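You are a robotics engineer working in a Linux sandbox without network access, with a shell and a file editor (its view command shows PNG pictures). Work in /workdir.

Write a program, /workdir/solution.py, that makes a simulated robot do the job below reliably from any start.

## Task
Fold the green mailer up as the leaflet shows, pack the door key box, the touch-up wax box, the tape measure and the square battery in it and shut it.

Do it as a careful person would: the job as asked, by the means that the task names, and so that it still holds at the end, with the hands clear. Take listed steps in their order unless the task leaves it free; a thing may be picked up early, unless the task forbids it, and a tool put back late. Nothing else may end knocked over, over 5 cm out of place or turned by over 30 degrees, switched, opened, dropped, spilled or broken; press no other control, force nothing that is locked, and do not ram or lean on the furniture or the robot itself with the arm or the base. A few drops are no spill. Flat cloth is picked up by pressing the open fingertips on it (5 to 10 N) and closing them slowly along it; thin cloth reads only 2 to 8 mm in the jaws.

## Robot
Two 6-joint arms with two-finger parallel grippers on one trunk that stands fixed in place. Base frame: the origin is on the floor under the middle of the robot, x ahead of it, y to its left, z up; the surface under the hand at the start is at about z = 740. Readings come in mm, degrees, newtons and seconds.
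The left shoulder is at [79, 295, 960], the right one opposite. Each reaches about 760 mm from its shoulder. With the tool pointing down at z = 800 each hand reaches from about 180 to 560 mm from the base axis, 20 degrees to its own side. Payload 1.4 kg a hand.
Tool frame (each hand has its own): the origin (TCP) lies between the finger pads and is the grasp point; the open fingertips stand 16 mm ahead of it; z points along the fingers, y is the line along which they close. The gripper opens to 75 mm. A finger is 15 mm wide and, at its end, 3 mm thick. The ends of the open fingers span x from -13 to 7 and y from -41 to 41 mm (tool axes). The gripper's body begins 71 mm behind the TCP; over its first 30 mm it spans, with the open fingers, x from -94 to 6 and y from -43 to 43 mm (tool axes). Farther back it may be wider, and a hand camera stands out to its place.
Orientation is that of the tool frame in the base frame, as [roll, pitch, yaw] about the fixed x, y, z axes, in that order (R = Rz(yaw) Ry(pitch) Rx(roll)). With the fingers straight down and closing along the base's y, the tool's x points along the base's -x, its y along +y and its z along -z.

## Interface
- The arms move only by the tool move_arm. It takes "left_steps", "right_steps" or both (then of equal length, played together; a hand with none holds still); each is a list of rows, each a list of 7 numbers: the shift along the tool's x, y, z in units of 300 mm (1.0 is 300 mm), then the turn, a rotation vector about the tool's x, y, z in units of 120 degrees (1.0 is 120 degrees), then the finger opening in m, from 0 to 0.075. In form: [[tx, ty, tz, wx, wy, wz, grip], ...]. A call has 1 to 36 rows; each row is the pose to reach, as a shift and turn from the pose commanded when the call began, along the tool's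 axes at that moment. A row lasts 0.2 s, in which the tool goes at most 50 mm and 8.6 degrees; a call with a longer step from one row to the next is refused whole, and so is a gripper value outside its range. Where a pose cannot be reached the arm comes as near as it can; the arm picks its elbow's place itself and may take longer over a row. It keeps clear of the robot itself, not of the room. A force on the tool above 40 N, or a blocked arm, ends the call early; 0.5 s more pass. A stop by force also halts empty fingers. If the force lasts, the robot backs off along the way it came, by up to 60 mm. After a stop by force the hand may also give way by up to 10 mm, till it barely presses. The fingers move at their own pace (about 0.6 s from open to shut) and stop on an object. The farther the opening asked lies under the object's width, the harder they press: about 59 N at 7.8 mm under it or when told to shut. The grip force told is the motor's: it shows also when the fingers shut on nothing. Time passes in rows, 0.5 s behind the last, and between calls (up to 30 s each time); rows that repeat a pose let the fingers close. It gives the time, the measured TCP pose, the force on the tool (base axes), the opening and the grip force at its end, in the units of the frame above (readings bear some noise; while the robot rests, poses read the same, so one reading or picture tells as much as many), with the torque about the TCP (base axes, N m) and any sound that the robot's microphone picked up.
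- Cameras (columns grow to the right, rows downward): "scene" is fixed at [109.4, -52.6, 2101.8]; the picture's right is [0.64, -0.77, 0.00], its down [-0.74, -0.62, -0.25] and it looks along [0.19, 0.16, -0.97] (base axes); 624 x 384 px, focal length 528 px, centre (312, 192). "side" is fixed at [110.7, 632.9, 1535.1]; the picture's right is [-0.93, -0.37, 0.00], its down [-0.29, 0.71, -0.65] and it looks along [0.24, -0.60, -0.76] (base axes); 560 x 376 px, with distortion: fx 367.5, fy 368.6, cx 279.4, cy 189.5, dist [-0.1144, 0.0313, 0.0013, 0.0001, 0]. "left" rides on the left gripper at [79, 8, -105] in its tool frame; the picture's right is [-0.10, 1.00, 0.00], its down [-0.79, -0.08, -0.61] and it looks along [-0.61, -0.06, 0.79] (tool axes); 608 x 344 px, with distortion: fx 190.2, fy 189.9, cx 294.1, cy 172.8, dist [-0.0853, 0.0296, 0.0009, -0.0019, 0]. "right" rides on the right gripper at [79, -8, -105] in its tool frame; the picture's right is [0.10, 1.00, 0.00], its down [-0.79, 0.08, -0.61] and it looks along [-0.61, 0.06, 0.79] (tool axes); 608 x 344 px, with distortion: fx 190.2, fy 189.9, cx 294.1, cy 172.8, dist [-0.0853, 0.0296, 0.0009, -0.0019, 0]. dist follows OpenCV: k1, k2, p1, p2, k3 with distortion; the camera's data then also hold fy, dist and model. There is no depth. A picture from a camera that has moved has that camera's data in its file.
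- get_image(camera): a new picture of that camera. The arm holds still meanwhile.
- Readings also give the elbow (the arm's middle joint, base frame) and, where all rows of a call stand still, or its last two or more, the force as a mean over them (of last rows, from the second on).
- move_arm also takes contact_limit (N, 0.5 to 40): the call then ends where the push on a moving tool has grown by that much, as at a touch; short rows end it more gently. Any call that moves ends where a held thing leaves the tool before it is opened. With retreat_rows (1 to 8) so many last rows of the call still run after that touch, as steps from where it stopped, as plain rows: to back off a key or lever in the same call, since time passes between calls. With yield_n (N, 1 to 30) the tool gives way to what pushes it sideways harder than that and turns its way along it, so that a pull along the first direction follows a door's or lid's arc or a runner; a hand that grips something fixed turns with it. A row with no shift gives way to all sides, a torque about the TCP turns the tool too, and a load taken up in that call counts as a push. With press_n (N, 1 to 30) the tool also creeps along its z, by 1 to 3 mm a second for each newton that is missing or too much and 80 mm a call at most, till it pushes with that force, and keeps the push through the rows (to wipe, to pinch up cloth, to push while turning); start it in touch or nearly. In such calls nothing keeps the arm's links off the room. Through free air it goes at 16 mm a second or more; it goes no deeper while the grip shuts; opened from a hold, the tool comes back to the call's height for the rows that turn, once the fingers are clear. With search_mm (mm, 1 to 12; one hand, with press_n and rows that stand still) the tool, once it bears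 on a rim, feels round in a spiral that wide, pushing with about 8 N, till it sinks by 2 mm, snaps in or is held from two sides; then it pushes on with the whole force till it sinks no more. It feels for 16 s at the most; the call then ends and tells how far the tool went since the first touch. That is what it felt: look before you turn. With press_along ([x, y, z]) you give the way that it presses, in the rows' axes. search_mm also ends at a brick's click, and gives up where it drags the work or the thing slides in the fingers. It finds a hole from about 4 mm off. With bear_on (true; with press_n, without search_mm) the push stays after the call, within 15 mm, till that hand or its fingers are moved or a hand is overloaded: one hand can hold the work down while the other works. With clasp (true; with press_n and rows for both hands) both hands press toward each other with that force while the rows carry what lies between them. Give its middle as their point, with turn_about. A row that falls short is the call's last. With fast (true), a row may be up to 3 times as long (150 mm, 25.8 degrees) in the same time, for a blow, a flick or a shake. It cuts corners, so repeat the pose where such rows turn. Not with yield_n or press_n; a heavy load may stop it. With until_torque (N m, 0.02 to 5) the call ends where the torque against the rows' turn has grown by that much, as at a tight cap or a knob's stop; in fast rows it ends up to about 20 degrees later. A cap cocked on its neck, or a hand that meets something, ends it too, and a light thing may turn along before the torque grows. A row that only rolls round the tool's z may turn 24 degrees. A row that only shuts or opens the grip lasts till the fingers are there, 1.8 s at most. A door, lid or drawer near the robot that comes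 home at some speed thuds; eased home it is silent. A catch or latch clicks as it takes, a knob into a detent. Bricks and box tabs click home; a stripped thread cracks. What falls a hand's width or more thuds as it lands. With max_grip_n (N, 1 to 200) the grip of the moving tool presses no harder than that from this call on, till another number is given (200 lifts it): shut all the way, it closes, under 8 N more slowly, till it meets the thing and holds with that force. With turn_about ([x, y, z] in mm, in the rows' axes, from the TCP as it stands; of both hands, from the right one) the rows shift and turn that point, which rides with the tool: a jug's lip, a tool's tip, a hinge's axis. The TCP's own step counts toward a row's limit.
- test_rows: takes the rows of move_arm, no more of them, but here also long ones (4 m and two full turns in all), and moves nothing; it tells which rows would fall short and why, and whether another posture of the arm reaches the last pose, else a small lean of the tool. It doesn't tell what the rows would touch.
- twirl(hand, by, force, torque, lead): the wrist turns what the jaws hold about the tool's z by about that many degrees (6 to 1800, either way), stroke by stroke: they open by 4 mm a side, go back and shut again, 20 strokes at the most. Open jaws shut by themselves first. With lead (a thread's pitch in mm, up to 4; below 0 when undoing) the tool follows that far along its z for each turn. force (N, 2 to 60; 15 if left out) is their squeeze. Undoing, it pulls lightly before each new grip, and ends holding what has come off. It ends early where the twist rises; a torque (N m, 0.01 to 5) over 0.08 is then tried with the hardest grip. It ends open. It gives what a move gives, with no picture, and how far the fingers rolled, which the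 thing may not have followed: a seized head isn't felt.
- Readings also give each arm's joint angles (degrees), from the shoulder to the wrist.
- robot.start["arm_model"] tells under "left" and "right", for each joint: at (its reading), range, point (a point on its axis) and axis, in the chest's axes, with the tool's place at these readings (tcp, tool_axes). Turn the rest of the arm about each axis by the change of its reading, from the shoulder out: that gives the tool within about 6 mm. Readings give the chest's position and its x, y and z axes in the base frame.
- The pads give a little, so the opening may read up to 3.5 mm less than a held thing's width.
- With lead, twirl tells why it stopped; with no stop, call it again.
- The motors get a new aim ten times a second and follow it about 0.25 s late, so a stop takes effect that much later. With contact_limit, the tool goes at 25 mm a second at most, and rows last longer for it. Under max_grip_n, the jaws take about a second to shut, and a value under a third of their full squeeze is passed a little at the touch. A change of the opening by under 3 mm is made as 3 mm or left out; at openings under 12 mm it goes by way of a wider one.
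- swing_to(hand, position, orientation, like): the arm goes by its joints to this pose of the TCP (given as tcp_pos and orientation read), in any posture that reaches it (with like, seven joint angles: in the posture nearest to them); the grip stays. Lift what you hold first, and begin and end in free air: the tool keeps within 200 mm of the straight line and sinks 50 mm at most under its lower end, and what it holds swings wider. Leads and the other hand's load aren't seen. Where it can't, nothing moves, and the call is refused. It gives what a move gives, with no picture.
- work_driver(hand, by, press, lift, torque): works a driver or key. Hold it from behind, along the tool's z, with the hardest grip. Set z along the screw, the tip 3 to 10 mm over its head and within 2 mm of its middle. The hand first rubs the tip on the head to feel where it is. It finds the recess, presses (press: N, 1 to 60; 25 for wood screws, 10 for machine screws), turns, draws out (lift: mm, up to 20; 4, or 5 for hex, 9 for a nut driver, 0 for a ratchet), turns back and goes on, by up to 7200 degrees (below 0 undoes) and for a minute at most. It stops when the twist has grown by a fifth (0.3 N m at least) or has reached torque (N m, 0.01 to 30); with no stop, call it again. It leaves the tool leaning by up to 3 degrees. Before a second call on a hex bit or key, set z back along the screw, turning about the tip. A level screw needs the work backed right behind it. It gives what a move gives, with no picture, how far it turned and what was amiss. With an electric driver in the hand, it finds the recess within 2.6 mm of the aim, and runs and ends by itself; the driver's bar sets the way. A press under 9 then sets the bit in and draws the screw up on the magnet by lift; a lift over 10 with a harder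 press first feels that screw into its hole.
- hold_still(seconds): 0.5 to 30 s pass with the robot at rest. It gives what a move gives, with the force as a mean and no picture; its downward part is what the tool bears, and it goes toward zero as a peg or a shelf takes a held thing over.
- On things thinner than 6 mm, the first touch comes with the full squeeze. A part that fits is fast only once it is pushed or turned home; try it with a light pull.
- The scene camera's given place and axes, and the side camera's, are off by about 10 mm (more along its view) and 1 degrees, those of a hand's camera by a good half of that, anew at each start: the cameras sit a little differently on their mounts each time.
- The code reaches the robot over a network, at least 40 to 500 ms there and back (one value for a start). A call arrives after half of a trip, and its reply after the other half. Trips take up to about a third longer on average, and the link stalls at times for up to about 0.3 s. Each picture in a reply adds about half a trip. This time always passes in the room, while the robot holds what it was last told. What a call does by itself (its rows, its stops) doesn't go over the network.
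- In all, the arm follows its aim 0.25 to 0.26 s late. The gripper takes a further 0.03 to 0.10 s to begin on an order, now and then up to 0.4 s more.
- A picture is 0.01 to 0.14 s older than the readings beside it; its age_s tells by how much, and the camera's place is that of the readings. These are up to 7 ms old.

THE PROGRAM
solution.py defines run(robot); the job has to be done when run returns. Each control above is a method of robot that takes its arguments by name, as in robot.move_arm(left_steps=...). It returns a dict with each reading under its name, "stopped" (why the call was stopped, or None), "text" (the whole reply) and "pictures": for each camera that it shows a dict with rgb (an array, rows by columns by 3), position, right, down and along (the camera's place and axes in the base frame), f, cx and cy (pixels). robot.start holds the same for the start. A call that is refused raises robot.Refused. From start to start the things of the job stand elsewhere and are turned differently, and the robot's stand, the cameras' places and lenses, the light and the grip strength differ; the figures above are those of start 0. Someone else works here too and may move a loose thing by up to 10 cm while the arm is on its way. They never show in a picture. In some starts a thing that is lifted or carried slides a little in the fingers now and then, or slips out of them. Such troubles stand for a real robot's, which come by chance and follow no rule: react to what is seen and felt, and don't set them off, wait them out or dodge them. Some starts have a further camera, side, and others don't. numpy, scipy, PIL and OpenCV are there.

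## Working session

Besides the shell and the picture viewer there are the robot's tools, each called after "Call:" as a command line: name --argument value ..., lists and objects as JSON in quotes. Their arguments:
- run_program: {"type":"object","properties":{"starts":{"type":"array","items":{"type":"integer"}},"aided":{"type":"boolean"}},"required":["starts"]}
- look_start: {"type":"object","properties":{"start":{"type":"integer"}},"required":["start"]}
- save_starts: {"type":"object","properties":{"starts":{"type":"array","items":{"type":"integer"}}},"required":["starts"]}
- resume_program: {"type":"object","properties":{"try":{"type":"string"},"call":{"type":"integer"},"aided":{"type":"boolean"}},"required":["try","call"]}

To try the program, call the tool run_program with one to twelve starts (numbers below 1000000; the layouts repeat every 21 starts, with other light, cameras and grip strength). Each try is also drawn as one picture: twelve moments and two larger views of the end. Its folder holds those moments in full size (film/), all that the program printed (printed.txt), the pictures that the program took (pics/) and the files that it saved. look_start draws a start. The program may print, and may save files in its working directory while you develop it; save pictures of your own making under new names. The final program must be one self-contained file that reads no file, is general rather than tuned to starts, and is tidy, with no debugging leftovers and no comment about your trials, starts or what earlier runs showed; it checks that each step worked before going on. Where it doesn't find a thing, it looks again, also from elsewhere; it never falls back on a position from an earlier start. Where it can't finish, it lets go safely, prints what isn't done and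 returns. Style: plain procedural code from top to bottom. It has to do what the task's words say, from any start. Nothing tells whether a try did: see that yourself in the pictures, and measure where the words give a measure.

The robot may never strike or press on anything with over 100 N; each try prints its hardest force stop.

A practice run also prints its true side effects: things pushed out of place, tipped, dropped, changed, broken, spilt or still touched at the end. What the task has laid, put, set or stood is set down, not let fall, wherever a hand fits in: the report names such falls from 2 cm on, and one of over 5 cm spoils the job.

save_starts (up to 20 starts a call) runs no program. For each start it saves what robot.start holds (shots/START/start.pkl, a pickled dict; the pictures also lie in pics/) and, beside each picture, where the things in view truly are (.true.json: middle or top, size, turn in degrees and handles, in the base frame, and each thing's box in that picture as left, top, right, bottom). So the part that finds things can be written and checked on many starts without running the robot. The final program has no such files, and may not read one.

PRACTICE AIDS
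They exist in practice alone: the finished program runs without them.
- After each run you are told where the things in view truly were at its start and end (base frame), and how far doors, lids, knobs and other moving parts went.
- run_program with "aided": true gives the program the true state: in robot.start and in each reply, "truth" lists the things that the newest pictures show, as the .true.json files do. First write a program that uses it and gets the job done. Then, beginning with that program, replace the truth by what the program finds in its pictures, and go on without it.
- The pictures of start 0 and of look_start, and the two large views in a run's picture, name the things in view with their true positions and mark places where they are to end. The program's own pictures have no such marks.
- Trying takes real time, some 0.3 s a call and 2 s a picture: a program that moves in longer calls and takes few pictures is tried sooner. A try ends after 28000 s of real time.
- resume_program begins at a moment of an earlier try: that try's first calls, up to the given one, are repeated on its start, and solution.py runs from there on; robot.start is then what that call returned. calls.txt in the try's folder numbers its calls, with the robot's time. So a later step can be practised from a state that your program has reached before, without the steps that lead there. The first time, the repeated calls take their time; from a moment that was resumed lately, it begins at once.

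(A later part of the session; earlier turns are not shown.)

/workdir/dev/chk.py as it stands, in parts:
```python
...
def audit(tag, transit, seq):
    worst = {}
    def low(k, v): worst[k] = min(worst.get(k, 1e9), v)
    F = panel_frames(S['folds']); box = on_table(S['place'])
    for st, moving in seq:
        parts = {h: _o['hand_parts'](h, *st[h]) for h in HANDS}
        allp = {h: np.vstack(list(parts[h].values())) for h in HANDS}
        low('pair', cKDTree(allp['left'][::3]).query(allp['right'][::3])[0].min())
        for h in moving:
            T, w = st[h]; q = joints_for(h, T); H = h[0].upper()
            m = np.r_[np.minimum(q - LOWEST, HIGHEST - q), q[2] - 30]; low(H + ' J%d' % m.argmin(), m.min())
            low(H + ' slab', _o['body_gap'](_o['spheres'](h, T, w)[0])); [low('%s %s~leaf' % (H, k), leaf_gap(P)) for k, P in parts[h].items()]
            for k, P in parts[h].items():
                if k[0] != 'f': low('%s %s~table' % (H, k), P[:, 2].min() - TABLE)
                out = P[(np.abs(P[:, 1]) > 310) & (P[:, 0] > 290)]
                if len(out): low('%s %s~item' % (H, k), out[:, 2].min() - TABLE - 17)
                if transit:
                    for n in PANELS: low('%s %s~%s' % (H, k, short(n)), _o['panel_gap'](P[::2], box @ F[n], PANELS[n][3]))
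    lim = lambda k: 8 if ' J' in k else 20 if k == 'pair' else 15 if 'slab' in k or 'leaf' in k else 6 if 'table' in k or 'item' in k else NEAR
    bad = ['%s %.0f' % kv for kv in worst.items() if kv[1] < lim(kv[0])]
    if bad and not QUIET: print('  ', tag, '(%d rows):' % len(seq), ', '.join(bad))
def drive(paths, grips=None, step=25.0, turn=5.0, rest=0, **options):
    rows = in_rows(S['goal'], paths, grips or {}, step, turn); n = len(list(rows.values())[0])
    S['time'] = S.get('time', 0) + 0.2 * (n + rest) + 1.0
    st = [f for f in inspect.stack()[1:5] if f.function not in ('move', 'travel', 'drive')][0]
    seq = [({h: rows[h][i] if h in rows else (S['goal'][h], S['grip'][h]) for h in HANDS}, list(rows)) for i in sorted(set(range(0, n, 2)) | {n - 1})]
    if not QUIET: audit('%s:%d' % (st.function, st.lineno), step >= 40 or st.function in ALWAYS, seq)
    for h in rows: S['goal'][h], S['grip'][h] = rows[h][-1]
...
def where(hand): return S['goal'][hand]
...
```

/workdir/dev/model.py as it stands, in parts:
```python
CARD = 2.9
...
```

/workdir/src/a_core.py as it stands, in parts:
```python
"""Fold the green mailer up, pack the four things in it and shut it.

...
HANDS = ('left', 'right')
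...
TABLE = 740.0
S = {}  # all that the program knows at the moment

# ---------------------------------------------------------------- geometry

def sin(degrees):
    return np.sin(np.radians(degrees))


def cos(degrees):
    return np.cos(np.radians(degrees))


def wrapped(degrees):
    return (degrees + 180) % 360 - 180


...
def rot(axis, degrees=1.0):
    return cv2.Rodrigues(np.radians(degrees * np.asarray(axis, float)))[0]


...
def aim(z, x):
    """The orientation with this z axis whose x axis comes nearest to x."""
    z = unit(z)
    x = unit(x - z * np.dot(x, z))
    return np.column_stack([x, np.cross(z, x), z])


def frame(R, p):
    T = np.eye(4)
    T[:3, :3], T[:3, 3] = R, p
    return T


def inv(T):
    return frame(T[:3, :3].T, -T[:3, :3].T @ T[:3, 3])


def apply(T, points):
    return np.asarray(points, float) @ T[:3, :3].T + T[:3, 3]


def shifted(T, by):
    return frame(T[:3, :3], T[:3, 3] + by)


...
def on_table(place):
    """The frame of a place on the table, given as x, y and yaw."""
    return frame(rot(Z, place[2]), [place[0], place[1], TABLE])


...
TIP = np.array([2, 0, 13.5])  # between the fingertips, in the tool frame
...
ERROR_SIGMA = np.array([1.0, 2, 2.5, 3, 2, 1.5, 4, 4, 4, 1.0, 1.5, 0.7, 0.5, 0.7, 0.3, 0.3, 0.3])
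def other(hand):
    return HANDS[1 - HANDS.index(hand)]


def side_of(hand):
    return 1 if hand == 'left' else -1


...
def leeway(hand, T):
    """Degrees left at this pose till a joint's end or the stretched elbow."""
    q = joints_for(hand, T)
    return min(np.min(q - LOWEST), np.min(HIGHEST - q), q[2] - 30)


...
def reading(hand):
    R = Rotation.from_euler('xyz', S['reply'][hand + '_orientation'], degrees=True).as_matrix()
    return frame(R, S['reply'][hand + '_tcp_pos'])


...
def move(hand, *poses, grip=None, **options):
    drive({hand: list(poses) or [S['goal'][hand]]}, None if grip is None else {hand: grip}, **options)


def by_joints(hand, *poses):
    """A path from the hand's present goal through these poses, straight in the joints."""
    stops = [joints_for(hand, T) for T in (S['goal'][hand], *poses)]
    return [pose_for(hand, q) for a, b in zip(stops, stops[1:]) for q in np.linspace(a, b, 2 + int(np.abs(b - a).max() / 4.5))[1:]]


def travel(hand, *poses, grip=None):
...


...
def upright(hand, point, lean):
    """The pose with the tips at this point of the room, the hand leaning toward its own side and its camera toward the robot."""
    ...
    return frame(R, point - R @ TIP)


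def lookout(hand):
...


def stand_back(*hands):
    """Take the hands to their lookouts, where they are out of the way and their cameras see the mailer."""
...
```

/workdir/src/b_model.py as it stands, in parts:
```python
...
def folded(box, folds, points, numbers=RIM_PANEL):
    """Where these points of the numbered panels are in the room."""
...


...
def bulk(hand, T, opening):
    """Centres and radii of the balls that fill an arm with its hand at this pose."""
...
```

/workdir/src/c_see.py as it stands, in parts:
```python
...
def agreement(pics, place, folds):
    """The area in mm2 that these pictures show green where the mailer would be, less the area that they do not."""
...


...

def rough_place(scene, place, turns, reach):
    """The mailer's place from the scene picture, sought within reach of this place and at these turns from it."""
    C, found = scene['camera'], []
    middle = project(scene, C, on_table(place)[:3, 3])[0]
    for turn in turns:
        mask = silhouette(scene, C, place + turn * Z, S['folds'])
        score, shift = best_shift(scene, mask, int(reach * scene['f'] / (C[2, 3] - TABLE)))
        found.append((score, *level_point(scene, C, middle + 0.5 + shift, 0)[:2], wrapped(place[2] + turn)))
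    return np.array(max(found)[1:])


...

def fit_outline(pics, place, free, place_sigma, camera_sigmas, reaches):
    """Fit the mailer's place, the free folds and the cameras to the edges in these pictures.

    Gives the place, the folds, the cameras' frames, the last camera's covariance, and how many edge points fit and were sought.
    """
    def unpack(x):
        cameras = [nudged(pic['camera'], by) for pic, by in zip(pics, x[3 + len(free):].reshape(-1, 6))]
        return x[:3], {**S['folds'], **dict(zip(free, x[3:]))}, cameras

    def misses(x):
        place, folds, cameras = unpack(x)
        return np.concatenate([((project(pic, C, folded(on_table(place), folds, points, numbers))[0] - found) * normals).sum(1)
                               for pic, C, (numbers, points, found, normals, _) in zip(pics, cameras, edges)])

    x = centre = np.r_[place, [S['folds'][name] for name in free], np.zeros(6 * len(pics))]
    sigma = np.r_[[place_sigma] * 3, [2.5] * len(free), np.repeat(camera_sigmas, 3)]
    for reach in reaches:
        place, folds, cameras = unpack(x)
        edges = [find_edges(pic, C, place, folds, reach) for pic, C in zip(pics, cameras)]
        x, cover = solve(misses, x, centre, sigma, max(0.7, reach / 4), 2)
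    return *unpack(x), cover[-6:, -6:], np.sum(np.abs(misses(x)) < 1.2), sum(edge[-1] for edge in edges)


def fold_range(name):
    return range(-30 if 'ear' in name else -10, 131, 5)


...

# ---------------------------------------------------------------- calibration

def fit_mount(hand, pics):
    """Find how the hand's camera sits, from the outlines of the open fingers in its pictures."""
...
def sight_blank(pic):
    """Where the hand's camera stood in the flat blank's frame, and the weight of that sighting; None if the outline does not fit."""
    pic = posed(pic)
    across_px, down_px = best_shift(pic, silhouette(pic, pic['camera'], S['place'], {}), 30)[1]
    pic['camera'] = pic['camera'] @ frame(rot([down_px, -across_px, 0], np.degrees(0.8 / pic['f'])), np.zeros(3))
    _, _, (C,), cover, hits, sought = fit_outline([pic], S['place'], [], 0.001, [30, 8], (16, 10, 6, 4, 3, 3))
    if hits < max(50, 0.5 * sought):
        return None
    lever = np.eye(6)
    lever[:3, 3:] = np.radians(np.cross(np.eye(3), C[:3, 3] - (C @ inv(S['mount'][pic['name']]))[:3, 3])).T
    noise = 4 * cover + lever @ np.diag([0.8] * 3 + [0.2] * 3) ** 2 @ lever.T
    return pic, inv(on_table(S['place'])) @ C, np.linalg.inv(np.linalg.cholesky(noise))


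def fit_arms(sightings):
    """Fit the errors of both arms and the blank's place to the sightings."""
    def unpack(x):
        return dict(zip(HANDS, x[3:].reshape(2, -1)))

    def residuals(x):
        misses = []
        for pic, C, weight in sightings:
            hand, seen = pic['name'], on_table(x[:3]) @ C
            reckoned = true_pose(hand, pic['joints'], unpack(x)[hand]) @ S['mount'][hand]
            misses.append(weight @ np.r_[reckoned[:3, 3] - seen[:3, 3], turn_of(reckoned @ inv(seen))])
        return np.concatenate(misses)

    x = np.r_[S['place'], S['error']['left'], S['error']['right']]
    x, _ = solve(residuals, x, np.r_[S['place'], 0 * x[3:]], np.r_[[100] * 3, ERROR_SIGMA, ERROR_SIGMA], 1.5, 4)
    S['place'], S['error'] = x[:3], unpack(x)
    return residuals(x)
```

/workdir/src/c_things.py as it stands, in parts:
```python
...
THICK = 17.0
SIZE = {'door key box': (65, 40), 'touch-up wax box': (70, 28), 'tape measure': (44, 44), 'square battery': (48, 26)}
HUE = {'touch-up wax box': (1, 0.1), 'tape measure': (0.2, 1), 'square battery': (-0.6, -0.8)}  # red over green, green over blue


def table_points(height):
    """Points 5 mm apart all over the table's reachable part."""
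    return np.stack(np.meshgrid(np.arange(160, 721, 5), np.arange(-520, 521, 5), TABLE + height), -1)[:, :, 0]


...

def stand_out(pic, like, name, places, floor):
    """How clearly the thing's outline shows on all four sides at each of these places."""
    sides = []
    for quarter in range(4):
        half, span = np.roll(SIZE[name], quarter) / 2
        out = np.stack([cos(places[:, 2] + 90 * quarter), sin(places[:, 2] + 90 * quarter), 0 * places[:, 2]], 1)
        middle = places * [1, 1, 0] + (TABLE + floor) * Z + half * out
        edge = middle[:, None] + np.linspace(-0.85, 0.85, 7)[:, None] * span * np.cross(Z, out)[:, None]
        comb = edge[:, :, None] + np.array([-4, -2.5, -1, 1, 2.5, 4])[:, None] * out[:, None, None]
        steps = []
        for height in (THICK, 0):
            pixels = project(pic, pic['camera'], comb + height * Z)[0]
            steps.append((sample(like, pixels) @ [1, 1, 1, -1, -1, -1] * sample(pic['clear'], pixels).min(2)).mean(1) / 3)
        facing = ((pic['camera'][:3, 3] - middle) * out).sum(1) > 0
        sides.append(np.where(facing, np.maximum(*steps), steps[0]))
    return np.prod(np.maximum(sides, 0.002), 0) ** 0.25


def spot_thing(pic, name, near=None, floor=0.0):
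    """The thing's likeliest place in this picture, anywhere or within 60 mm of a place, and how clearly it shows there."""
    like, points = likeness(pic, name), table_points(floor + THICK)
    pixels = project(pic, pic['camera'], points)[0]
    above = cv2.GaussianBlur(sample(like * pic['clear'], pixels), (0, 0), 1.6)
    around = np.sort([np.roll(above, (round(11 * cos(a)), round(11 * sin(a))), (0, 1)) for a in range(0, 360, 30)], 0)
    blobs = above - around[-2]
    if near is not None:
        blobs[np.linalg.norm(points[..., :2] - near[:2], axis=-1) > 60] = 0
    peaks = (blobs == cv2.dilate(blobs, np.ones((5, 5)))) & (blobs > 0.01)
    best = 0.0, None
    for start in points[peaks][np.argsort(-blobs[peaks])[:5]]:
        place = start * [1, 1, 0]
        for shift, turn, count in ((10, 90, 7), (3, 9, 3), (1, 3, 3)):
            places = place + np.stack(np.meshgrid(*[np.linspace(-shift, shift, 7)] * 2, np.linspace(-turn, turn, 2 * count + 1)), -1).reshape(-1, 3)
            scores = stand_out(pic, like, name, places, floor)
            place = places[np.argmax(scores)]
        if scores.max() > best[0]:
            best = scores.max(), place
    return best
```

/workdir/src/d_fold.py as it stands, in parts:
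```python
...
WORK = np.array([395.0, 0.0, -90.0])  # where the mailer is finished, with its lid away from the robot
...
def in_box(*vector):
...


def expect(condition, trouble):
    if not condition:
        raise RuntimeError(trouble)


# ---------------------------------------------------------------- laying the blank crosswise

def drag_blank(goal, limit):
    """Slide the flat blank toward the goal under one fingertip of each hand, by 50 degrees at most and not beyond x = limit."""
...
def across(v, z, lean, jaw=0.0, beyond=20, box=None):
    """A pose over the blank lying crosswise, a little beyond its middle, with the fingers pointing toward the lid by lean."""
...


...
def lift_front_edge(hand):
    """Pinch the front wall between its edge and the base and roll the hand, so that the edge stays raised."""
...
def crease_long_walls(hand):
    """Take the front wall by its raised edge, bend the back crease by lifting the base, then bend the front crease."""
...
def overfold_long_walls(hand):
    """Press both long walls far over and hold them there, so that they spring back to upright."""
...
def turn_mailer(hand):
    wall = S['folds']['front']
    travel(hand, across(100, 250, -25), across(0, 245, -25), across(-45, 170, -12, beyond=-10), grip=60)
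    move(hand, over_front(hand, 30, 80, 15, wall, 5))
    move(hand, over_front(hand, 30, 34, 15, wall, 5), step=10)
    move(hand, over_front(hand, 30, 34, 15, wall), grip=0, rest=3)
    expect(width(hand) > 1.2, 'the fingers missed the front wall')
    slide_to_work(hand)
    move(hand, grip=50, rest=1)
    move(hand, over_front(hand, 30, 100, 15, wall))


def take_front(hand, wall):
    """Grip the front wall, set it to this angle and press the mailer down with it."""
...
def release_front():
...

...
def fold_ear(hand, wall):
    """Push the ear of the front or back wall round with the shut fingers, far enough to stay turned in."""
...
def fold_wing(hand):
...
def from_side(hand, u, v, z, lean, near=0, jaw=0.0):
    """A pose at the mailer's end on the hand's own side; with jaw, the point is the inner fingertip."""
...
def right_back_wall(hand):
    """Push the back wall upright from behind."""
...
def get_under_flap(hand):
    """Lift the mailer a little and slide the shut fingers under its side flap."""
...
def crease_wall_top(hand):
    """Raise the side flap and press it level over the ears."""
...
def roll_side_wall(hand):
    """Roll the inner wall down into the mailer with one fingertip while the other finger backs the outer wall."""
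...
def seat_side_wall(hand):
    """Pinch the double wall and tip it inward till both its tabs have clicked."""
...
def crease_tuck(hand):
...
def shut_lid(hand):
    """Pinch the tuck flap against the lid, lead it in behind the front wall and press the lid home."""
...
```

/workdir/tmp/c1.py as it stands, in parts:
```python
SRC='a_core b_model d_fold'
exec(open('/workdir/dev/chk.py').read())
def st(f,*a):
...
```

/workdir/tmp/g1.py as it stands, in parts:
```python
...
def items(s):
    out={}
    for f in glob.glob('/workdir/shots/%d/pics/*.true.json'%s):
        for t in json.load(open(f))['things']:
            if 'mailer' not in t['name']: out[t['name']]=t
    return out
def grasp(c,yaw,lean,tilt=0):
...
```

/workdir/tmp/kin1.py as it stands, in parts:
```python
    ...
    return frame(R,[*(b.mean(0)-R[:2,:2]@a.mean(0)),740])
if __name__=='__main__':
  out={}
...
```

View /workdir/tmp/m.png

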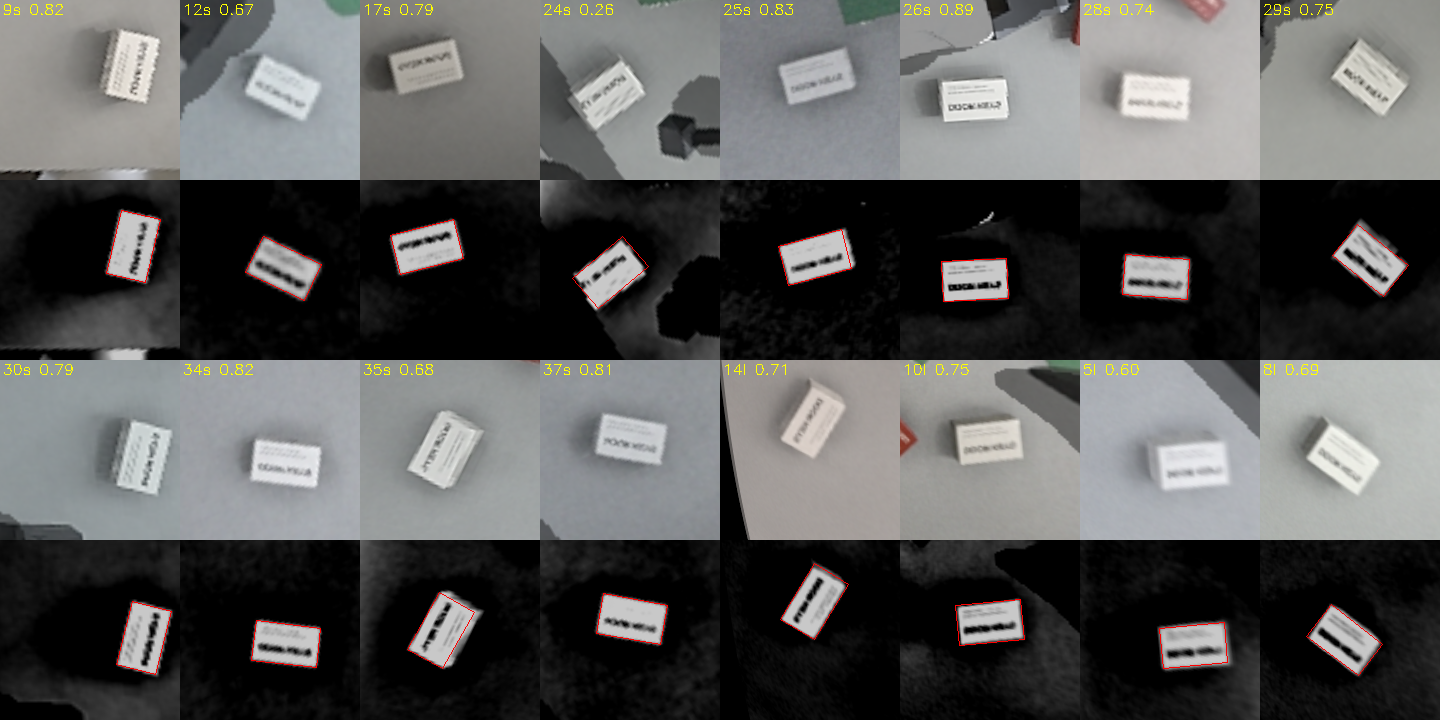

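```bash
cd /workdir/src
python3 - <<'E'
p='c_things.py'; s=open(p).read()
s=s.replace("def stand_out(pic, like, name, places, floor):","def stand_out(pic, like, name, places):").replace("(TABLE + floor) * Z","TABLE * Z").replace(", near=None, floor=0.0):",", near=None):").replace("table_points(floor + THICK)","table_points(THICK)").replace("name, places, floor)","name, places)")
s=s.replace("np.arange(160, 721, 5)","np.arange(150, 731, 5)")
s=s.replace("""# red over green, green over blue
""","""# red over green, green over blue
CLEAR = {'door key box': 0.4, 'touch-up wax box': 0.22, 'tape measure': 0.2, 'square battery': 0.12}  # least contrast of the outline
""")
s=s.replace("""        if scores.max() > best[0]:
            best = scores.max(), place
    return best
""","""        if scores.max() / CLEAR[name] > best[0]:
            best = scores.max() / CLEAR[name], place
    return best


def search_poses(hand):
    \"\"\"Poses from which the hand's camera sees the inner, the outer and the nearest parts of its side of the table.\"\"\"
    s = side_of(hand)
    sideways = aim(-Z, s * Y)
    return [upright(hand, [370, 40 * s, 975], 0), frame(sideways, [390, 420 * s, 930]), frame(sideways, [390, 220 * s, 960])]


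def note_things(pics, names):
    \"\"\"Note the places of those of these things that the pictures show clearly.\"\"\"
    for name in names:
        clearness, place = max((spot_thing(pic, name) for pic in pics), key=lambda found: found[0])
        S['things'].pop(name, None)
        if clearness > 1:
            S['things'][name] = place


def find_things(*names):
    \"\"\"Find these things in the latest pictures or else by looking from elsewhere.\"\"\"
    note_things(S['pictures'], names)
    for hand in HANDS:
        for T in search_poses(hand):
            missing = [name for name in names if name not in S['things']]
            if missing:
                travel(hand, T, grip=75)
                move(hand)
                note_things([posed(photo('scene')), posed(photo(hand))], missing)
        stand_back(hand)
    for name in names:
        expect(name in S['things'], f'the {name} is not to be seen')
""").replace("and how clearly it shows there.","and how clearly it shows there (over 1 is clear).")
open(p,'w').write(s)

p='d_fold.py'; s=open(p).read()
s=s.replace("""def expect(condition, trouble):
    if not condition:
        raise RuntimeError(trouble)


""","")
s=s.replace("""    travel(hand, across(100, 250, -25)""","""    travel(other(hand), upright(other(hand), [350, -380 * side_of(hand), 900], 0))
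    travel(hand, across(100, 250, -25)""")
open(p,'w').write(s)

p='a_core.py'; s=open(p).read()
s=s.replace("""# ---------------------------------------------------------------- geometry
""","""def expect(condition, trouble):
    if not condition:
        raise RuntimeError(trouble)


# ---------------------------------------------------------------- geometry
""")
open(p,'w').write(s)

p='c_see.py'; s=open(p).read()
a=s.index("def fold_range(name):"); b=s.index("# ---------------------------------------------------------------- calibration")
s=s[:a]+'''def recognise(pics, changed, turns, reach):
    """Update the mailer's place and folds from these pictures, the scene's first, and tell whether its outline fits them."""
    folds = dict(S['folds'])
    place = rough_place(pics[0], S['place'], folds, turns, reach)
    for _ in range(2):
        for name in changed:
            folds[name] = max(range(-20, 131, 5), key=lambda angle: (
                agreement(pics, place, {**folds, name: angle}) - 3 * abs(angle - S['folds'][name])))
        place = rough_place(pics[0], place, folds, range(-4, 5, 2), 25)
    cameras = [(1.0, 0.03)] + [(1.2, 0.4)] * (len(pics) - 1)
    place, folds, _, _, hits, sought = fit_outline(pics, place, folds, FOLDS if any(folds.values()) else [], 10, cameras, (7, 5, 3, 2))
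    if hits > max(40, 0.5 * sought):
        S['place'], S['folds'] = place, folds
    return hits > max(40, 0.5 * sought)


def survey(*changed):
    """Look at the mailer with the scene camera and the free hands' cameras, and note its place and the changed folds."""
    free_hands = [hand for hand in HANDS if hand != S['holder']]
    for aside in (0, 90):
        stand_back(*free_hands)
        if aside:
            drive({hand: [shifted(lookout(hand), [-20, aside * side_of(hand), -40])] for hand in free_hands}, rest=1)
        S['pictures'] = [posed(photo(camera)) for camera in ('scene', *free_hands)]
        if recognise(S['pictures'], changed, range(-24, 25, 4), 130) or recognise(S['pictures'], FOLDS, range(-180, 180, 5), 300):
            return
    raise RuntimeError('the mailer is not to be made out')


'''+s[b:]
s=s.replace("def rough_place(scene, place, turns, reach):","def rough_place(scene, place, folds, turns, reach):").replace("place + turn * Z, S['folds'])","place + turn * Z, folds)")
s=s.replace("def fit_outline(pics, place, free,","def fit_outline(pics, place, guess, free,").replace("{**S['folds'], **dict(zip(free, x[3:]))}","{**guess, **dict(zip(free, x[3:]))}").replace("[S['folds'][name] for name in free]","[guess[name] for name in free]").replace("[2.5] * len(free)","[3] * len(free)")
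s=s.replace("fit_outline([pic], S['place'], [], 0.001","fit_outline([pic], S['place'], {}, [], 0.001")
s=s.replace("""    S['place'], S['error'] = x[:3], unpack(x)
    return residuals(x)
""","""    S['place'], S['error'] = x[:3], unpack(x)


def study_poses(hand):
    \"\"\"Poses over the flat blank, like those that the hand will work in.\"\"\"
    s = side_of(hand)
    courses = (((400, 110, 870), (0, 0, -1), (-1, 0, 0)), ((400, 150, 830), (0.1, -1.2, -1), (-1, 0, 0)),
               ((390, 130, 850), (0.15, -0.6, -1), (-0.5, -1, 0)), ((400, 30, 850), (0.5, 0, -1), (-1, 0, 0)),
               ((390, -10, 840), (0, -0.25, -1), (-1, 0.4, 0)), ((360, 60, 830), (0, -0.7, -1), (0, 1, 0)))
    return [lookout(hand)] + [frame(aim(np.multiply(z, [1, s, 1]), np.multiply(x, [1, s, 1])), np.multiply(p, [1, s, 1])) for p, z, x in courses]


def find_blank(scene):
    place = rough_place(scene, np.array([400.0, 0, 0]), {}, range(-180, 180, 5), 300)
    place, _, _, _, hits, sought = fit_outline([scene], rough_place(scene, place, {}, range(-6, 7), 30), {}, [], 10, [(0.01, 0.01)], (5, 3, 2))
    expect(hits > max(40, 0.3 * sought), 'the flat mailer is not to be seen')
    return place


def calibrate():
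    \"\"\"Use the flat blank as a target to learn how the cameras sit and how far the arms' readings are off.\"\"\"
    stand_back(*HANDS)
    S['place'] = first = find_blank(posed(photo('scene')))
    sightings = []
    for hand in HANDS:
        pics = []
        for T in study_poses(hand):
            move(hand, *by_joints(hand, T), grip=75, step=42, turn=7.5, rest=1)
            pics.append(photo(hand))
        stand_back(hand)
        fit_mount(hand, pics)
        for some in (pics[:2], pics[2:]):
            sightings += [sighting for sighting in map(sight_blank, some) if sighting]
            expect(sightings, "the hands' cameras do not make the flat mailer out")
            fit_arms(sightings)
    S['goal'] = {hand: where(hand) for hand in HANDS}
    scene = posed(photo('scene'))
    last = find_blank(scene)
    expect(np.linalg.norm(wrapped(last - first)) < 4, 'the mailer was moved while it was being measured')
    expect(len(sightings) >= 9, "the hands' cameras do not make the flat mailer out")
    scene['camera'] = on_table(S['place']) @ inv(on_table(last)) @ scene['camera']
    S['scene'] = fit_outline([scene], S['place'], {}, [], 0.001, [(10, 0.5)], (3, 2, 2))[2][0]
""")
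open(p,'w').write(s)
E
cat > e_pack.py <<'E'
# ---------------------------------------------------------------- moving the things

# Each thing's place in the mailer (u, v), the turn of the jaws on it, how far before its middle it is gripped,
# and the hand's lean toward the robot and tilt toward the right.
PACKING = {'door key box': (-48, 4, 0, 0, 29, 12), 'touch-up wax box': (-4, 4, 0, 0, 29, 0),
           'tape measure': (46, 20, 0, 7, 34, -12), 'square battery': (44, -22, 90, -3, 22, -12)}


def corners_of(name, place):
    return apply(on_table(place), np.array([(a, b, 1) for a in (-1, 0, 1) for b in (-1, 0, 1)]) * [*np.divide(SIZE[name], 2), THICK / 2])


def hold_on(turn, lean, before=0, tilt=0):
    """The hand's pose in a thing's frame, with its lowest fingertip just over the table."""
    R = rot(Z, turn) @ rot(X, tilt) @ rot(Y, -lean) @ np.diag([-1.0, 1, -1])
    lowest = min((R @ ([x, y, 16] - TIP))[2] for x in (-3, 7) for y in (-28, 28))
    return frame(R, rot(Z, turn) @ (-before * X) + (2.5 - lowest) * Z - R @ TIP)


def span_of(name, turn):
    """The thing's width between jaws that are turned by this much on it."""
    return min(side / max(abs(share), 0.1) + 15 * np.sqrt(1 - share ** 2) for side, share in zip(SIZE[name], (sin(turn), cos(turn))))


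def room_at(hand, name, T, opening):
    """How freely the hand gets to this pose at a thing: the least of its joints' leeway and its gaps to all that is near."""
    room = min(leeway(hand, T), leeway(hand, shifted(T, 45 * Z)))
    if room < 0:
        return room
    centres, radii = (part[len(BALLS) - 21:] for part in bulk(hand, T, opening))
    x, _, z = centres.T
    robot = np.hypot(np.maximum(x - 171, 0), np.maximum(np.maximum(z - 864, 779 - z - 45), 0)) - radii
    leaflet = max(555, apply(T, TIP)[0] + 45) + 0.5 * (z - TABLE) - x - radii
    near = np.vstack([corners_of(thing, place) for thing, place in S['things'].items() if thing != name]
                     + [folded(on_table(S['place']), S['folds'], RIM_POINT)])
    near = np.vstack([near[near[:, 2] > TABLE + 6], np.zeros(3)])
    return min(room, robot.min(), leaflet.min(), (np.linalg.norm(centres[:, None] - near, axis=2) - radii[:, None]).min())


def packing_grasp(name, place):
    """The room, the hand, the jaws' turn and the hold of the best grasp that can take the thing from here into the mailer."""
    _, _, first, before, lean, _ = PACKING[name]
    hand = HANDS[int(place[1] < 0)]
    grasps = [(turn, hold_on(turn, lean, before)) for turn in range(first, 360, 90 if len(set(SIZE[name])) == 1 else 180)]
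    return max(((room_at(hand, name, on_table(place) @ hold, span_of(name, turn) + 24), hand, turn, hold) for turn, hold in grasps),
               key=lambda grasp: grasp[0])


def any_grasp(name, place):
    """The same for a grasp that only has to get the thing away from here; a square and level one is liked best."""
    grasps = []
    for hand in HANDS:
        for square in range(0, 360, 90):
            for skew, lean, tilt in np.stack(np.meshgrid([0, -15, 15, -30, 30], [24, 12, 33, 0, -15, -30], [0, -12, 12]), -1).reshape(-1, 3):
                span, hold = span_of(name, square + skew), hold_on(square + skew, lean, 0, tilt)
                if span < 56:
                    room = room_at(hand, name, on_table(place) @ hold, span + 24)
                    liking = min(room, 14) - abs(skew) / 6 - abs(tilt) / 3 - abs(lean - 20) / 40 + 4 * (side_of(hand) * place[1] > 0)
                    grasps.append((liking - 50 * (room < 2), room, hand, square + skew, hold))
    return max(grasps, key=lambda grasp: grasp[0])[1:]


def pick_up(name, plan):
    """Look at the thing from just above it and grip it as the plan says. Gives the hand and its hold."""
    for _ in range(3):
        place = S['things'][name]
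        room, hand, turn, hold = plan(name, place)
        expect(room > 1, f'the {name} is out of reach')
        stand_back(other(hand))
        move(hand, *by_joints(hand, shifted(on_table(place) @ hold, 60 * Z)), grip=75, step=42, turn=7.5, rest=1)
        clearness, found = spot_thing(posed(photo(hand)), name, place)
        expect(clearness > 0.6, f'the {name} is no longer where it was')
        period = 90 if len(set(SIZE[name])) == 1 else 180
        found[2] = place[2] + (found[2] - place[2] + period / 2) % period - period / 2
        S['things'][name] = found
        if np.linalg.norm(found - place) < 15:
            break
    T, span = on_table(found) @ hold, span_of(name, turn)
    move(hand, shifted(T, 26 * Z), grip=min(75, span + 24), step=15)
    move(hand, T, step=6, rest=1)
    move(hand, grip=0, max_grip_n=25, rest=3)
    expect(min(SIZE[name]) - 6 < width(hand) < span + 9, f'the fingers missed the {name}')
    S['carrying'] = hand
    move(hand, shifted(T, 28 * Z), step=10)
    return hand, hold


def carry(hand, T):
    """Take the thing in the hand to this pose without letting it sink on the way."""
    path = by_joints(hand, T)
    heights = np.linspace(apply(S['goal'][hand], TIP)[2], apply(T, TIP)[2], len(path) + 1)[1:]
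    move(hand, *[shifted(P, (height - apply(P, TIP)[2]) * Z) for P, height in zip(path, heights)], step=30, turn=6)


def put_down(hand, name, T, gap):
    """Set the thing down with the hand at this pose, open the jaws by the gap and lift the hand off."""
    move(hand, shifted(T, 20 * Z), step=12)
    move(hand, T, step=5, rest=1)
    expect(width(hand) > min(SIZE[name]) - 6, f'the {name} slipped out of the fingers')
    S['carrying'] = None
    move(hand, grip=min(75, width(hand) + gap), rest=2)
    move(hand, shifted(T, 25 * Z), step=8, max_grip_n=200)
    move(hand, shifted(T, 80 * Z))


def is_aside(name):
    """Whether the thing lies clear of the work and can be taken from there into the mailer."""
    place = S['things'][name]
    return np.abs(corners_of(name, place)[:, 1]).min() > 305 and packing_grasp(name, place)[0] > 8


def put_aside(name):
    hand, hold = pick_up(name, any_grasp)

    def liking(place):
        others = [np.linalg.norm(place[:2] - p[:2]) - 85 for thing, p in S['things'].items() if thing != name]
        clear = np.abs(corners_of(name, place)[:, 1]).min() - 308
        room = min(room_at(hand, name, on_table(place) @ hold, width(hand) + 14), packing_grasp(name, place)[0], clear, *others)
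        return min(room, 18) - abs(place[0] - S['things'][name][0]) / 100

    place = max((np.array([x, 348 * side_of(hand), yaw], float) for x in range(350, 531, 30) for yaw in range(0, 360, 30)), key=liking)
    carry(hand, shifted(on_table(place) @ hold, 28 * Z))
    put_down(hand, name, on_table(place) @ hold, 14)


def place_in_box(name):
    return apply(inv(on_table(S['place'])), [*S['things'][name][:2], TABLE])[:2]


def is_packed(name):
    return np.all(np.abs(place_in_box(name)) < [70, 44])


def pack(name):
    """Lift the thing over the side wall and set it on the mailer's floor, or on what has come to lie in its place."""
    u, v, _, before, lean, tilt = PACKING[name]
    hand, _ = pick_up(name, packing_grasp)
    taken = any(np.all(np.abs(place_in_box(thing) - [u, v]) < 22) for thing in S['things'] if thing != name)
    floor = CARD + THICK * taken + 0.4 * abs(tilt) * width(hand) / 44
    T = on_table(S['place']) @ frame(rot(Z, 90) @ rot(X, tilt), [u, v, floor]) @ hold_on(0, lean, before)
    beside = shifted(T, in_box(-side_of(hand) * 165 - u, -10 - max(v, 0), 0))
    carry(hand, shifted(beside, 26 * Z))
    move(hand, shifted(beside, 68 * Z), shifted(T, in_box(0, -10 - max(v, 0), 68)), shifted(T, 58 * Z), step=20)
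    put_down(hand, name, T, 8)


E
cat > f_run.py <<'E'
# ---------------------------------------------------------------- the job

def let_go():
    """Set down what is carried, open the fingers and draw both hands back the way they point."""
    if S['carrying'] and width(S['carrying']) > 15:
        T = where(S['carrying'])
        try:
            move(S['carrying'], shifted(T, (TABLE + 8 - apply(T, TIP)[2]) * Z), step=5, contact_limit=10)
        except RuntimeError:
            pass
    S['holder'] = S['carrying'] = None
    for hand in HANDS:
        T = where(hand)
        if apply(T, TIP)[2] < TABLE + 200:
            move(hand, T, grip=min(75, width(hand) + 16 * (width(hand) > 1)), rest=3, max_grip_n=200)
            move(hand, shifted(T, 10 * Z - 30 * T[:3, 2]), shifted(T, 50 * Z - 80 * T[:3, 2]), step=10)


def attempt(what, step, done, changed=(), things=(), tries=3):
    """Do the step till the pictures show it done; changed names the folds and things those things that it may move."""
    for _ in range(tries):
        if done():
            break
        before = dict(S['folds'])
        try:
            step()
        except RuntimeError as trouble:
            print(f'Trouble with {what}: {trouble}.')
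            S['folds'] = before
            let_go()
        survey(*changed)
        if things:
            find_things(*things)
    expect(done(), f'{what} failed')


def hold(hand, wall=88):
    """Have this hand, or none, hold the mailer by its front wall."""
    if S['holder'] not in (None, hand):
        release_front()
        survey()
    if S['holder'] != hand:
        take_front(hand, wall)
        survey()


def is_near(goal, distance, turn):
    return np.linalg.norm(S['place'][:2] - goal[:2]) < distance and abs(wrapped(S['place'][2] - goal[2])) < turn


def front_hand():
    """The hand on the front wall's side of the blank when it lies crosswise."""
    return HANDS[int(cos(S['place'][2]) > 0)]


def measure_up():
    for _ in range(3):
        try:
            calibrate()
            break
        except RuntimeError as trouble:
            print(f'Trouble with measuring the mailer: {trouble}.')
    expect('scene' in S, 'measuring the mailer failed')
    survey()


def clear_table():
    find_things(*SIZE)
    for name in sorted(SIZE, key=lambda name: -abs(S['things'][name][1])):
        attempt(f'putting the {name} aside', lambda: put_aside(name), lambda: is_aside(name), things=[name], tries=4)


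def raise_long_walls():
    limit = max(568, apply(on_table(S['place']), RIM_POINT)[:, 0].max())
    goal = np.array([min(limit - 211, 385), 40 * side_of(front_hand()), 90 + 90 * side_of(front_hand())])

    def crease():
        if S['folds']['front'] < 15:
            lift_front_edge(front_hand())
        crease_long_walls(front_hand())

    attempt('laying the mailer crosswise', lambda: drag_blank(goal, limit), lambda: is_near(goal, 22, 8), tries=7)
    attempt('creasing the front and back walls', crease, lambda: S['folds']['front'] > 35 and S['folds']['back'] > 18, ['back', 'front'])
    attempt('raising the front and back walls', lambda: overfold_long_walls(front_hand()),
            lambda: min(S['folds']['front'], S['folds']['back']) > 63, ['back', 'front'], tries=2)
    attempt('turning the mailer', lambda: turn_mailer(other(front_hand())), lambda: is_near(WORK, 70, 20), ['back', 'front'])


def turn_ears_in(hand):
    def open_ears():
        return [wall for wall in ('back', 'front') if S['folds'][f'{hand} {wall} ear'] < 55]

    def fold():
        hold(other(hand), 83)
        for wall in open_ears():
            fold_ear(hand, wall)

    attempt(f'turning the {hand} ears in', fold, lambda: not open_ears(), ['back', f'{hand} back ear', f'{hand} front ear'])


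def close_side(hand):
    def fold():
        hold(other(hand))
        leaning = S['folds'][other(hand) + ' outer'] < 45
        S['clicks'] = 0
        travel(hand, from_side(hand, 200, -5, 110, 50), grip=0)
        if leaning:
            right_back_wall(hand)
        if S['folds'][hand + ' outer'] < 30:
            get_under_flap(hand)
        crease_wall_top(hand)
        if leaning:
            right_back_wall(hand)
        roll_side_wall(hand)
        seat_side_wall(hand)

    def latched():
        return S['folds'][hand + ' outer'] > 80 and S['folds'][hand + ' top'] + S['folds'][hand + ' inner'] > 160

    attempt(f'closing the {hand} side wall', fold, latched, ['back', hand + ' outer', hand + ' top', hand + ' inner'])


def pack_things():
    def fetch():
        hold(None)
        (pack if packing_grasp(name, S['things'][name])[0] > 4 else put_aside)(name)

    hold(None)
    find_things(*SIZE)
    for name in PACKING:
        attempt(f'packing the {name}', fetch, lambda: is_packed(name), things=[name], tries=5)


def close_lid():
    def tuck():
        hold('right', 90)
        crease_tuck('left')

    def wing():
        hold(other(hand), 90)
        fold_wing(hand)

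    def shut():
        hold(None)
        shut_lid('right')

    attempt('folding the tuck flap', tuck, lambda: S['folds']['tuck'] > 38, ['lid', 'tuck'])
    for hand in HANDS:
        attempt(f'folding the {hand} wing', wing, lambda: S['folds'][hand + ' wing'] > 78, ['lid', hand + ' wing'])
    attempt('shutting the lid', shut, lambda: S['folds']['lid'] > 83, ['lid', 'tuck'])


def run(robot):
    S.clear()
    S.update(robot=robot, reply=robot.start, error=dict.fromkeys(HANDS, np.zeros(len(ERROR_SIGMA))), mount={}, astray=set(),
             folds=dict.fromkeys(FOLDS, 0.0), things={}, holder=None, carrying=None, clicks=0)
    S['command'], S['goal'] = ({hand: reading(hand) for hand in HANDS} for _ in range(2))
    S['grip'] = {hand: min(75.0, width(hand)) for hand in HANDS}
    try:
        measure_up()
        clear_table()
        raise_long_walls()
        for hand in HANDS:
            turn_ears_in(hand)
        for hand in HANDS[::-1]:
            close_side(hand)
        pack_things()
        close_lid()
        print('The mailer is folded, packed and shut.')
    except (RuntimeError, robot.Refused) as trouble:
        print(f'Not done: {trouble}. The mailer is not packed and shut.')
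        try:
            let_go()
            stand_back(*HANDS)
        except (RuntimeError, robot.Refused) as trouble:
            print(f'The hands are not clear: {trouble}.')
E
cat > /workdir/tmp/c4.py <<'E'
SRC='a_core b_model c_see c_things d_fold e_pack f_run'
exec(open('/workdir/dev/chk.py').read())
import json,glob,time
def items(s):
    out={}
    for f in glob.glob('/workdir/shots/%d/pics/*.true.json'%s):
        for t in json.load(open(f))['things']:
            if t['name'] in SIZE or t['name']=='green mailer': out[t['name']]=np.r_[t['centre'][:2],t['yaw']]
    return out
def photo(c): return None
def posed(p): return p
def spot_thing(pic,name,near=None): return 2,S['things'][name].copy()
CUR=[0]
def width(h): return CUR[0]
_pd=put_down
def put_down(hand,name,T,gap):
    _pd(hand,name,T,gap); B=T@inv(LAST[3]); S['things'][name]=np.r_[B[:2,3],np.degrees(np.arctan2(B[1,0],B[0,0]))]
_ag=any_grasp
def any_grasp(n,p):
    global LAST
    LAST=_ag(n,p); CUR[0]=span_of(n,LAST[2])-1; R=rot(Z,-LAST[2])@LAST[3][:3,:3]
    print('  ',n,p,'room %.0f'%LAST[0],LAST[1],'turn',LAST[2],'lean %.0f tilt %.0f'%(np.degrees(np.arcsin(R[0,2])),np.degrees(np.arctan2(R[2,1],R[1,1]))),end=''); return LAST
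if __name__=='__main__':
  for s in map(int,sys.argv[1:]):
    T=items(s); S['place']=T.pop('green mailer'); S['things']=T; print(s); t0=time.time()
    for name in sorted(SIZE, key=lambda name: -abs(S['things'][name][1])):
        if not is_aside(name):
            try: put_aside(name); stand_back(*HANDS); print(' ->',S['things'][name],is_aside(name))
            except RuntimeError as e: print('FAIL',e)
E
cd /workdir; sed -i "s/^LEAF = .*/LEAF = [((646, 148), (546, -260)), ((578, 420), (578, -260))]; SKIP = ()/; s/if kv\[1\] < lim(kv\[0\])\]/if kv[1] < lim(kv[0]) and not any(k in kv[0] for k in SKIP)]/" dev/chk.py; sed -i "s/^import json,glob,time/import json,glob,time; SKIP=('leaf','item')/" tmp/c4.py; (python3 tmp/c4.py 0 1 2 3 4 5 6 7 8 9 10 > tmp/o1.txt &  python3 tmp/c4.py 11 12 13 14 15 16 17 18 19 20 > tmp/o2.txt; wait); cat tmp/o1.txt tmp/o2.txt | cut -c1-170 | sed 's/touch-up //; s/door //; s/square //; s/ measure//; s/ box//; s/\. */ /g'
```

```text
0
   wax [242 336 58 ] room 36 left turn 0 lean -15 tilt 0 -> [350 348 0 ] True
   tape [ 434 -235 77 ] room 48 right turn 0 lean 24 tilt 0 -> [ 440 -348 0 ] True
   battery [ 466 -160 101 ] room 32 right turn 0 lean 24 tilt 0 -> [ 530 -348 0 ] False
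1
   tape [ 398 -315 16 ] room 43 right turn 0 lean 24 tilt 0 -> [ 410 -348 0 ] True
   key [ 317 206 -113 ] room 18 left turn 0 lean 24 tilt 0 -> [350 348 0 ] True
   wax [403 155 34 ] room 59 left turn 0 lean 24 tilt 0 -> [470 348 0 ] True
2
   key [363 311 59 ] room 41 left turn 0 lean 24 tilt 0 -> [350 348 0 ] True
   wax [527 296 35 ] room 30 left turn 0 lean 24 tilt 0 -> [530 348 0 ] True
   battery [ 387 -222 -152 ] room 38 right turn 90 lean 24 tilt 0 -> [ 380 -348 180 ] True
   tape [ 610 -193 87 ] room 22 right turn 270 lean 24 tilt 0 -> [ 530 -348 90 ] True
3
   key [244 436 144 ] room 28 left turn 180 lean -15 tilt 0 -> [350 348 180 ] True
   wax [ 446 320 -113 ] room 30 left turn 180 lean 24 tilt 0 -> [470 348 180 ] True
   battery [ 350 -247 -177 ] room 27 right turn 180 lean 24 tilt 0 -> [ 350 -348 180 ] True
   tape [ 374 -161 109 ] room 28 right turn 0 lean 24 tilt 0 -> [ 470 -348 0 ] True
4
   tape [ 520 -310 112 ] room 33 right turn 270 lean 24 tilt 0 -> [ 530 -348 90 ] True
   key [375 189 -17 ] room 41 left turn 0 lean 24 tilt 0 -> [380 348 0 ] True
   wax [233 178 99 ] room 15 left turn 180 lean -15 tilt 0   pick_up:70 (10 rows): L slab 9
 -> [470 348 90 ] True
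5
   wax [582 304 98 ] room 17 left turn 195 lean 24 tilt 0 -> [350 348 180 ] True
   battery [ 354 -264 -130 ] room 37 right turn 90 lean 24 tilt 0 -> [ 350 -348 180 ] True
   tape [ 521 -241 -108 ] room 35 right turn 90 lean 24 tilt 0 -> [ 530 -348 -90 ] True
6
   key [ 261 443 -162 ] room 37 left turn 180 lean -15 tilt 0 -> [350 348 180 ] True
   wax [522 284 150 ] room 32 left turn 180 lean 24 tilt 0 -> [530 348 180 ] True
   tape [ 242 -227 -148 ] room 25 right turn 180 lean -15 tilt 0 -> [ 350 -348 90 ] True
   battery [ 316 -196 42 ] room 27 right turn 0 lean 24 tilt 0 -> [ 470 -348 0 ] True
7
   key [593 325 3 ] room 38 left turn 0 lean 24 tilt 0 -> [530 348 0 ] True
   battery [ 443 -317 -90 ] room 26 right turn 0 lean 24 tilt 0 -> [ 440 -348 0 ] True
   tape [ 536 -238 16 ] room 36 right turn 0 lean 24 tilt 0 -> [ 530 -348 0 ] True
   wax [ 627 218 -138 ] room 15 left turn 180 lean 33 tilt 0 -> [410 348 180 ] True
8
   tape [ 334 -246 -125 ] room 32 right turn 90 lean 24 tilt 0 -> [ 470 -348 180 ] True
   wax [205 171 166 ] room 24 left turn 180 lean -30 tilt 0 -> [470 348 90 ] True
9
   wax [569 267 32 ] room 31 left turn 0 lean 24 tilt 0 -> [440 348 0 ] True
   battery [ 380 -259 -107 ] room 39 right turn 90 lean 24 tilt 0 -> [ 350 -348 180 ] True
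10
   key [394 274 -7 ] room 41 left turn 0 lean 24 tilt 0 -> [380 348 0 ] True
   wax [ 287 257 -134 ] room 24 left turn 180 lean 12 tilt 0 -> [500 348 180 ] True
   tape [ 425 -226 115 ] room 38 right turn 180 lean 24 tilt 0 -> [ 410 -348 90 ] True
11
   tape [ 532 -152 99 ] room 40 right turn 270 lean 24 tilt 0 -> [ 530 -348 90 ] True
12
   battery [ 642 -276 -44 ] room 15 right turn 90 lean 33 tilt 0 -> [ 470 -348 180 ] True
   tape [ 342 -271 27 ] room 29 right turn 0 lean 24 tilt 0 -> [ 350 -348 0 ] True
   key [422 254 26 ] room 51 left turn 0 lean 24 tilt 0 -> [410 348 0 ] True
   wax [281 152 44 ] room 15 left turn 0 lean 12 tilt 0 -> [530 348 0 ] True
13
   battery [ 389 -312 158 ] room 40 right turn 180 lean 24 tilt 0 -> [ 380 -348 180 ] True
   key [590 307 7 ] room 39 left turn 0 lean 24 tilt 0 -> [530 348 0 ] True
   tape [ 575 -184 52 ] room 17 right turn 0 lean 24 tilt 0 -> [ 530 -348 0 ] True
14
   wax [393 282 103 ] room 40 left turn 180 lean 24 tilt 0 -> [410 348 180 ] True
   tape [ 393 -274 43 ] room 44 right turn 0 lean 24 tilt 0 -> [ 380 -348 0 ] True
   battery [ 248 -255 -36 ] room 31 right turn 0 lean -15 tilt 0 -> [ 500 -348 90 ] True
15
   tape [ 571 -327 122 ] room 15 right turn 180 lean 24 tilt 0 -> [ 530 -348 180 ] True
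   battery [ 428 -313 -113 ] room 51 right turn 90 lean 24 tilt 0 -> [ 410 -348 180 ] True
   key [387 284 113 ] room 49 left turn 180 lean 24 tilt 0 -> [380 348 180 ] True
   wax [643 134 -82 ] room 14 left turn 180 lean -30 tilt -12 -> [530 348 -90 ] True
16
   tape [ 345 -231 -127 ] room 37 right turn 90 lean 24 tilt 0 -> [ 350 -348 180 ] True
   battery [ 559 -150 26 ] room 34 right turn 0 lean 24 tilt 0 -> [ 470 -348 0 ] True
17
   tape [ 331 -240 -97 ] room 16 right turn 90 lean 24 tilt 0 -> [ 350 -348 180 ] True
   wax [ 275 203 -168 ] room 40 left turn 180 lean -15 tilt 0 -> [350 348 180 ] True
   battery [ 376 -145 112 ] room 27 right turn 0 lean 24 tilt 0 -> [ 470 -348 0 ] True
18
   key [373 310 110 ] room 42 left turn 180 lean 24 tilt 0 -> [380 348 180 ] True
   tape [ 408 -279 90 ] room 26 right turn 0 lean 24 tilt 0 -> [ 410 -348 0 ] True
   battery [ 654 -223 89 ] room 23 right turn 270 lean 33 tilt 0 -> [ 530 -348 90 ] True
19
   wax [365 317 -28 ] room 36 left turn 0 lean 24 tilt 0 -> [350 348 0 ] True
   key [ 458 314 -109 ] room 35 left turn 180 lean 24 tilt 0 -> [470 348 180 ] True
   tape [ 425 -243 -143 ] room 50 right turn 90 lean 24 tilt 0 -> [ 410 -348 180 ] True
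   battery [ 504 -155 -123 ] room 31 right turn 90 lean 24 tilt 0 -> [ 530 -348 -90 ] True
20
   wax [ 230 424 -126 ] room 24 left turn 180 lean -15 tilt 0 -> [350 348 180 ] True
   tape [ 523 -140 -144 ] room 16 right turn 90 lean 24 tilt 0 -> [ 530 -348 -90 ] True
   battery [ 187 -117 64 ] room 5 right turn 285 lean -30 tilt 0   pick_up:70 (6 rows): R slab 10
   pick_up:79 (2 rows): R slab 10
   pick_up:80 (3 rows): R slab 10
 -> [ 350 -348 -0 ] True
```

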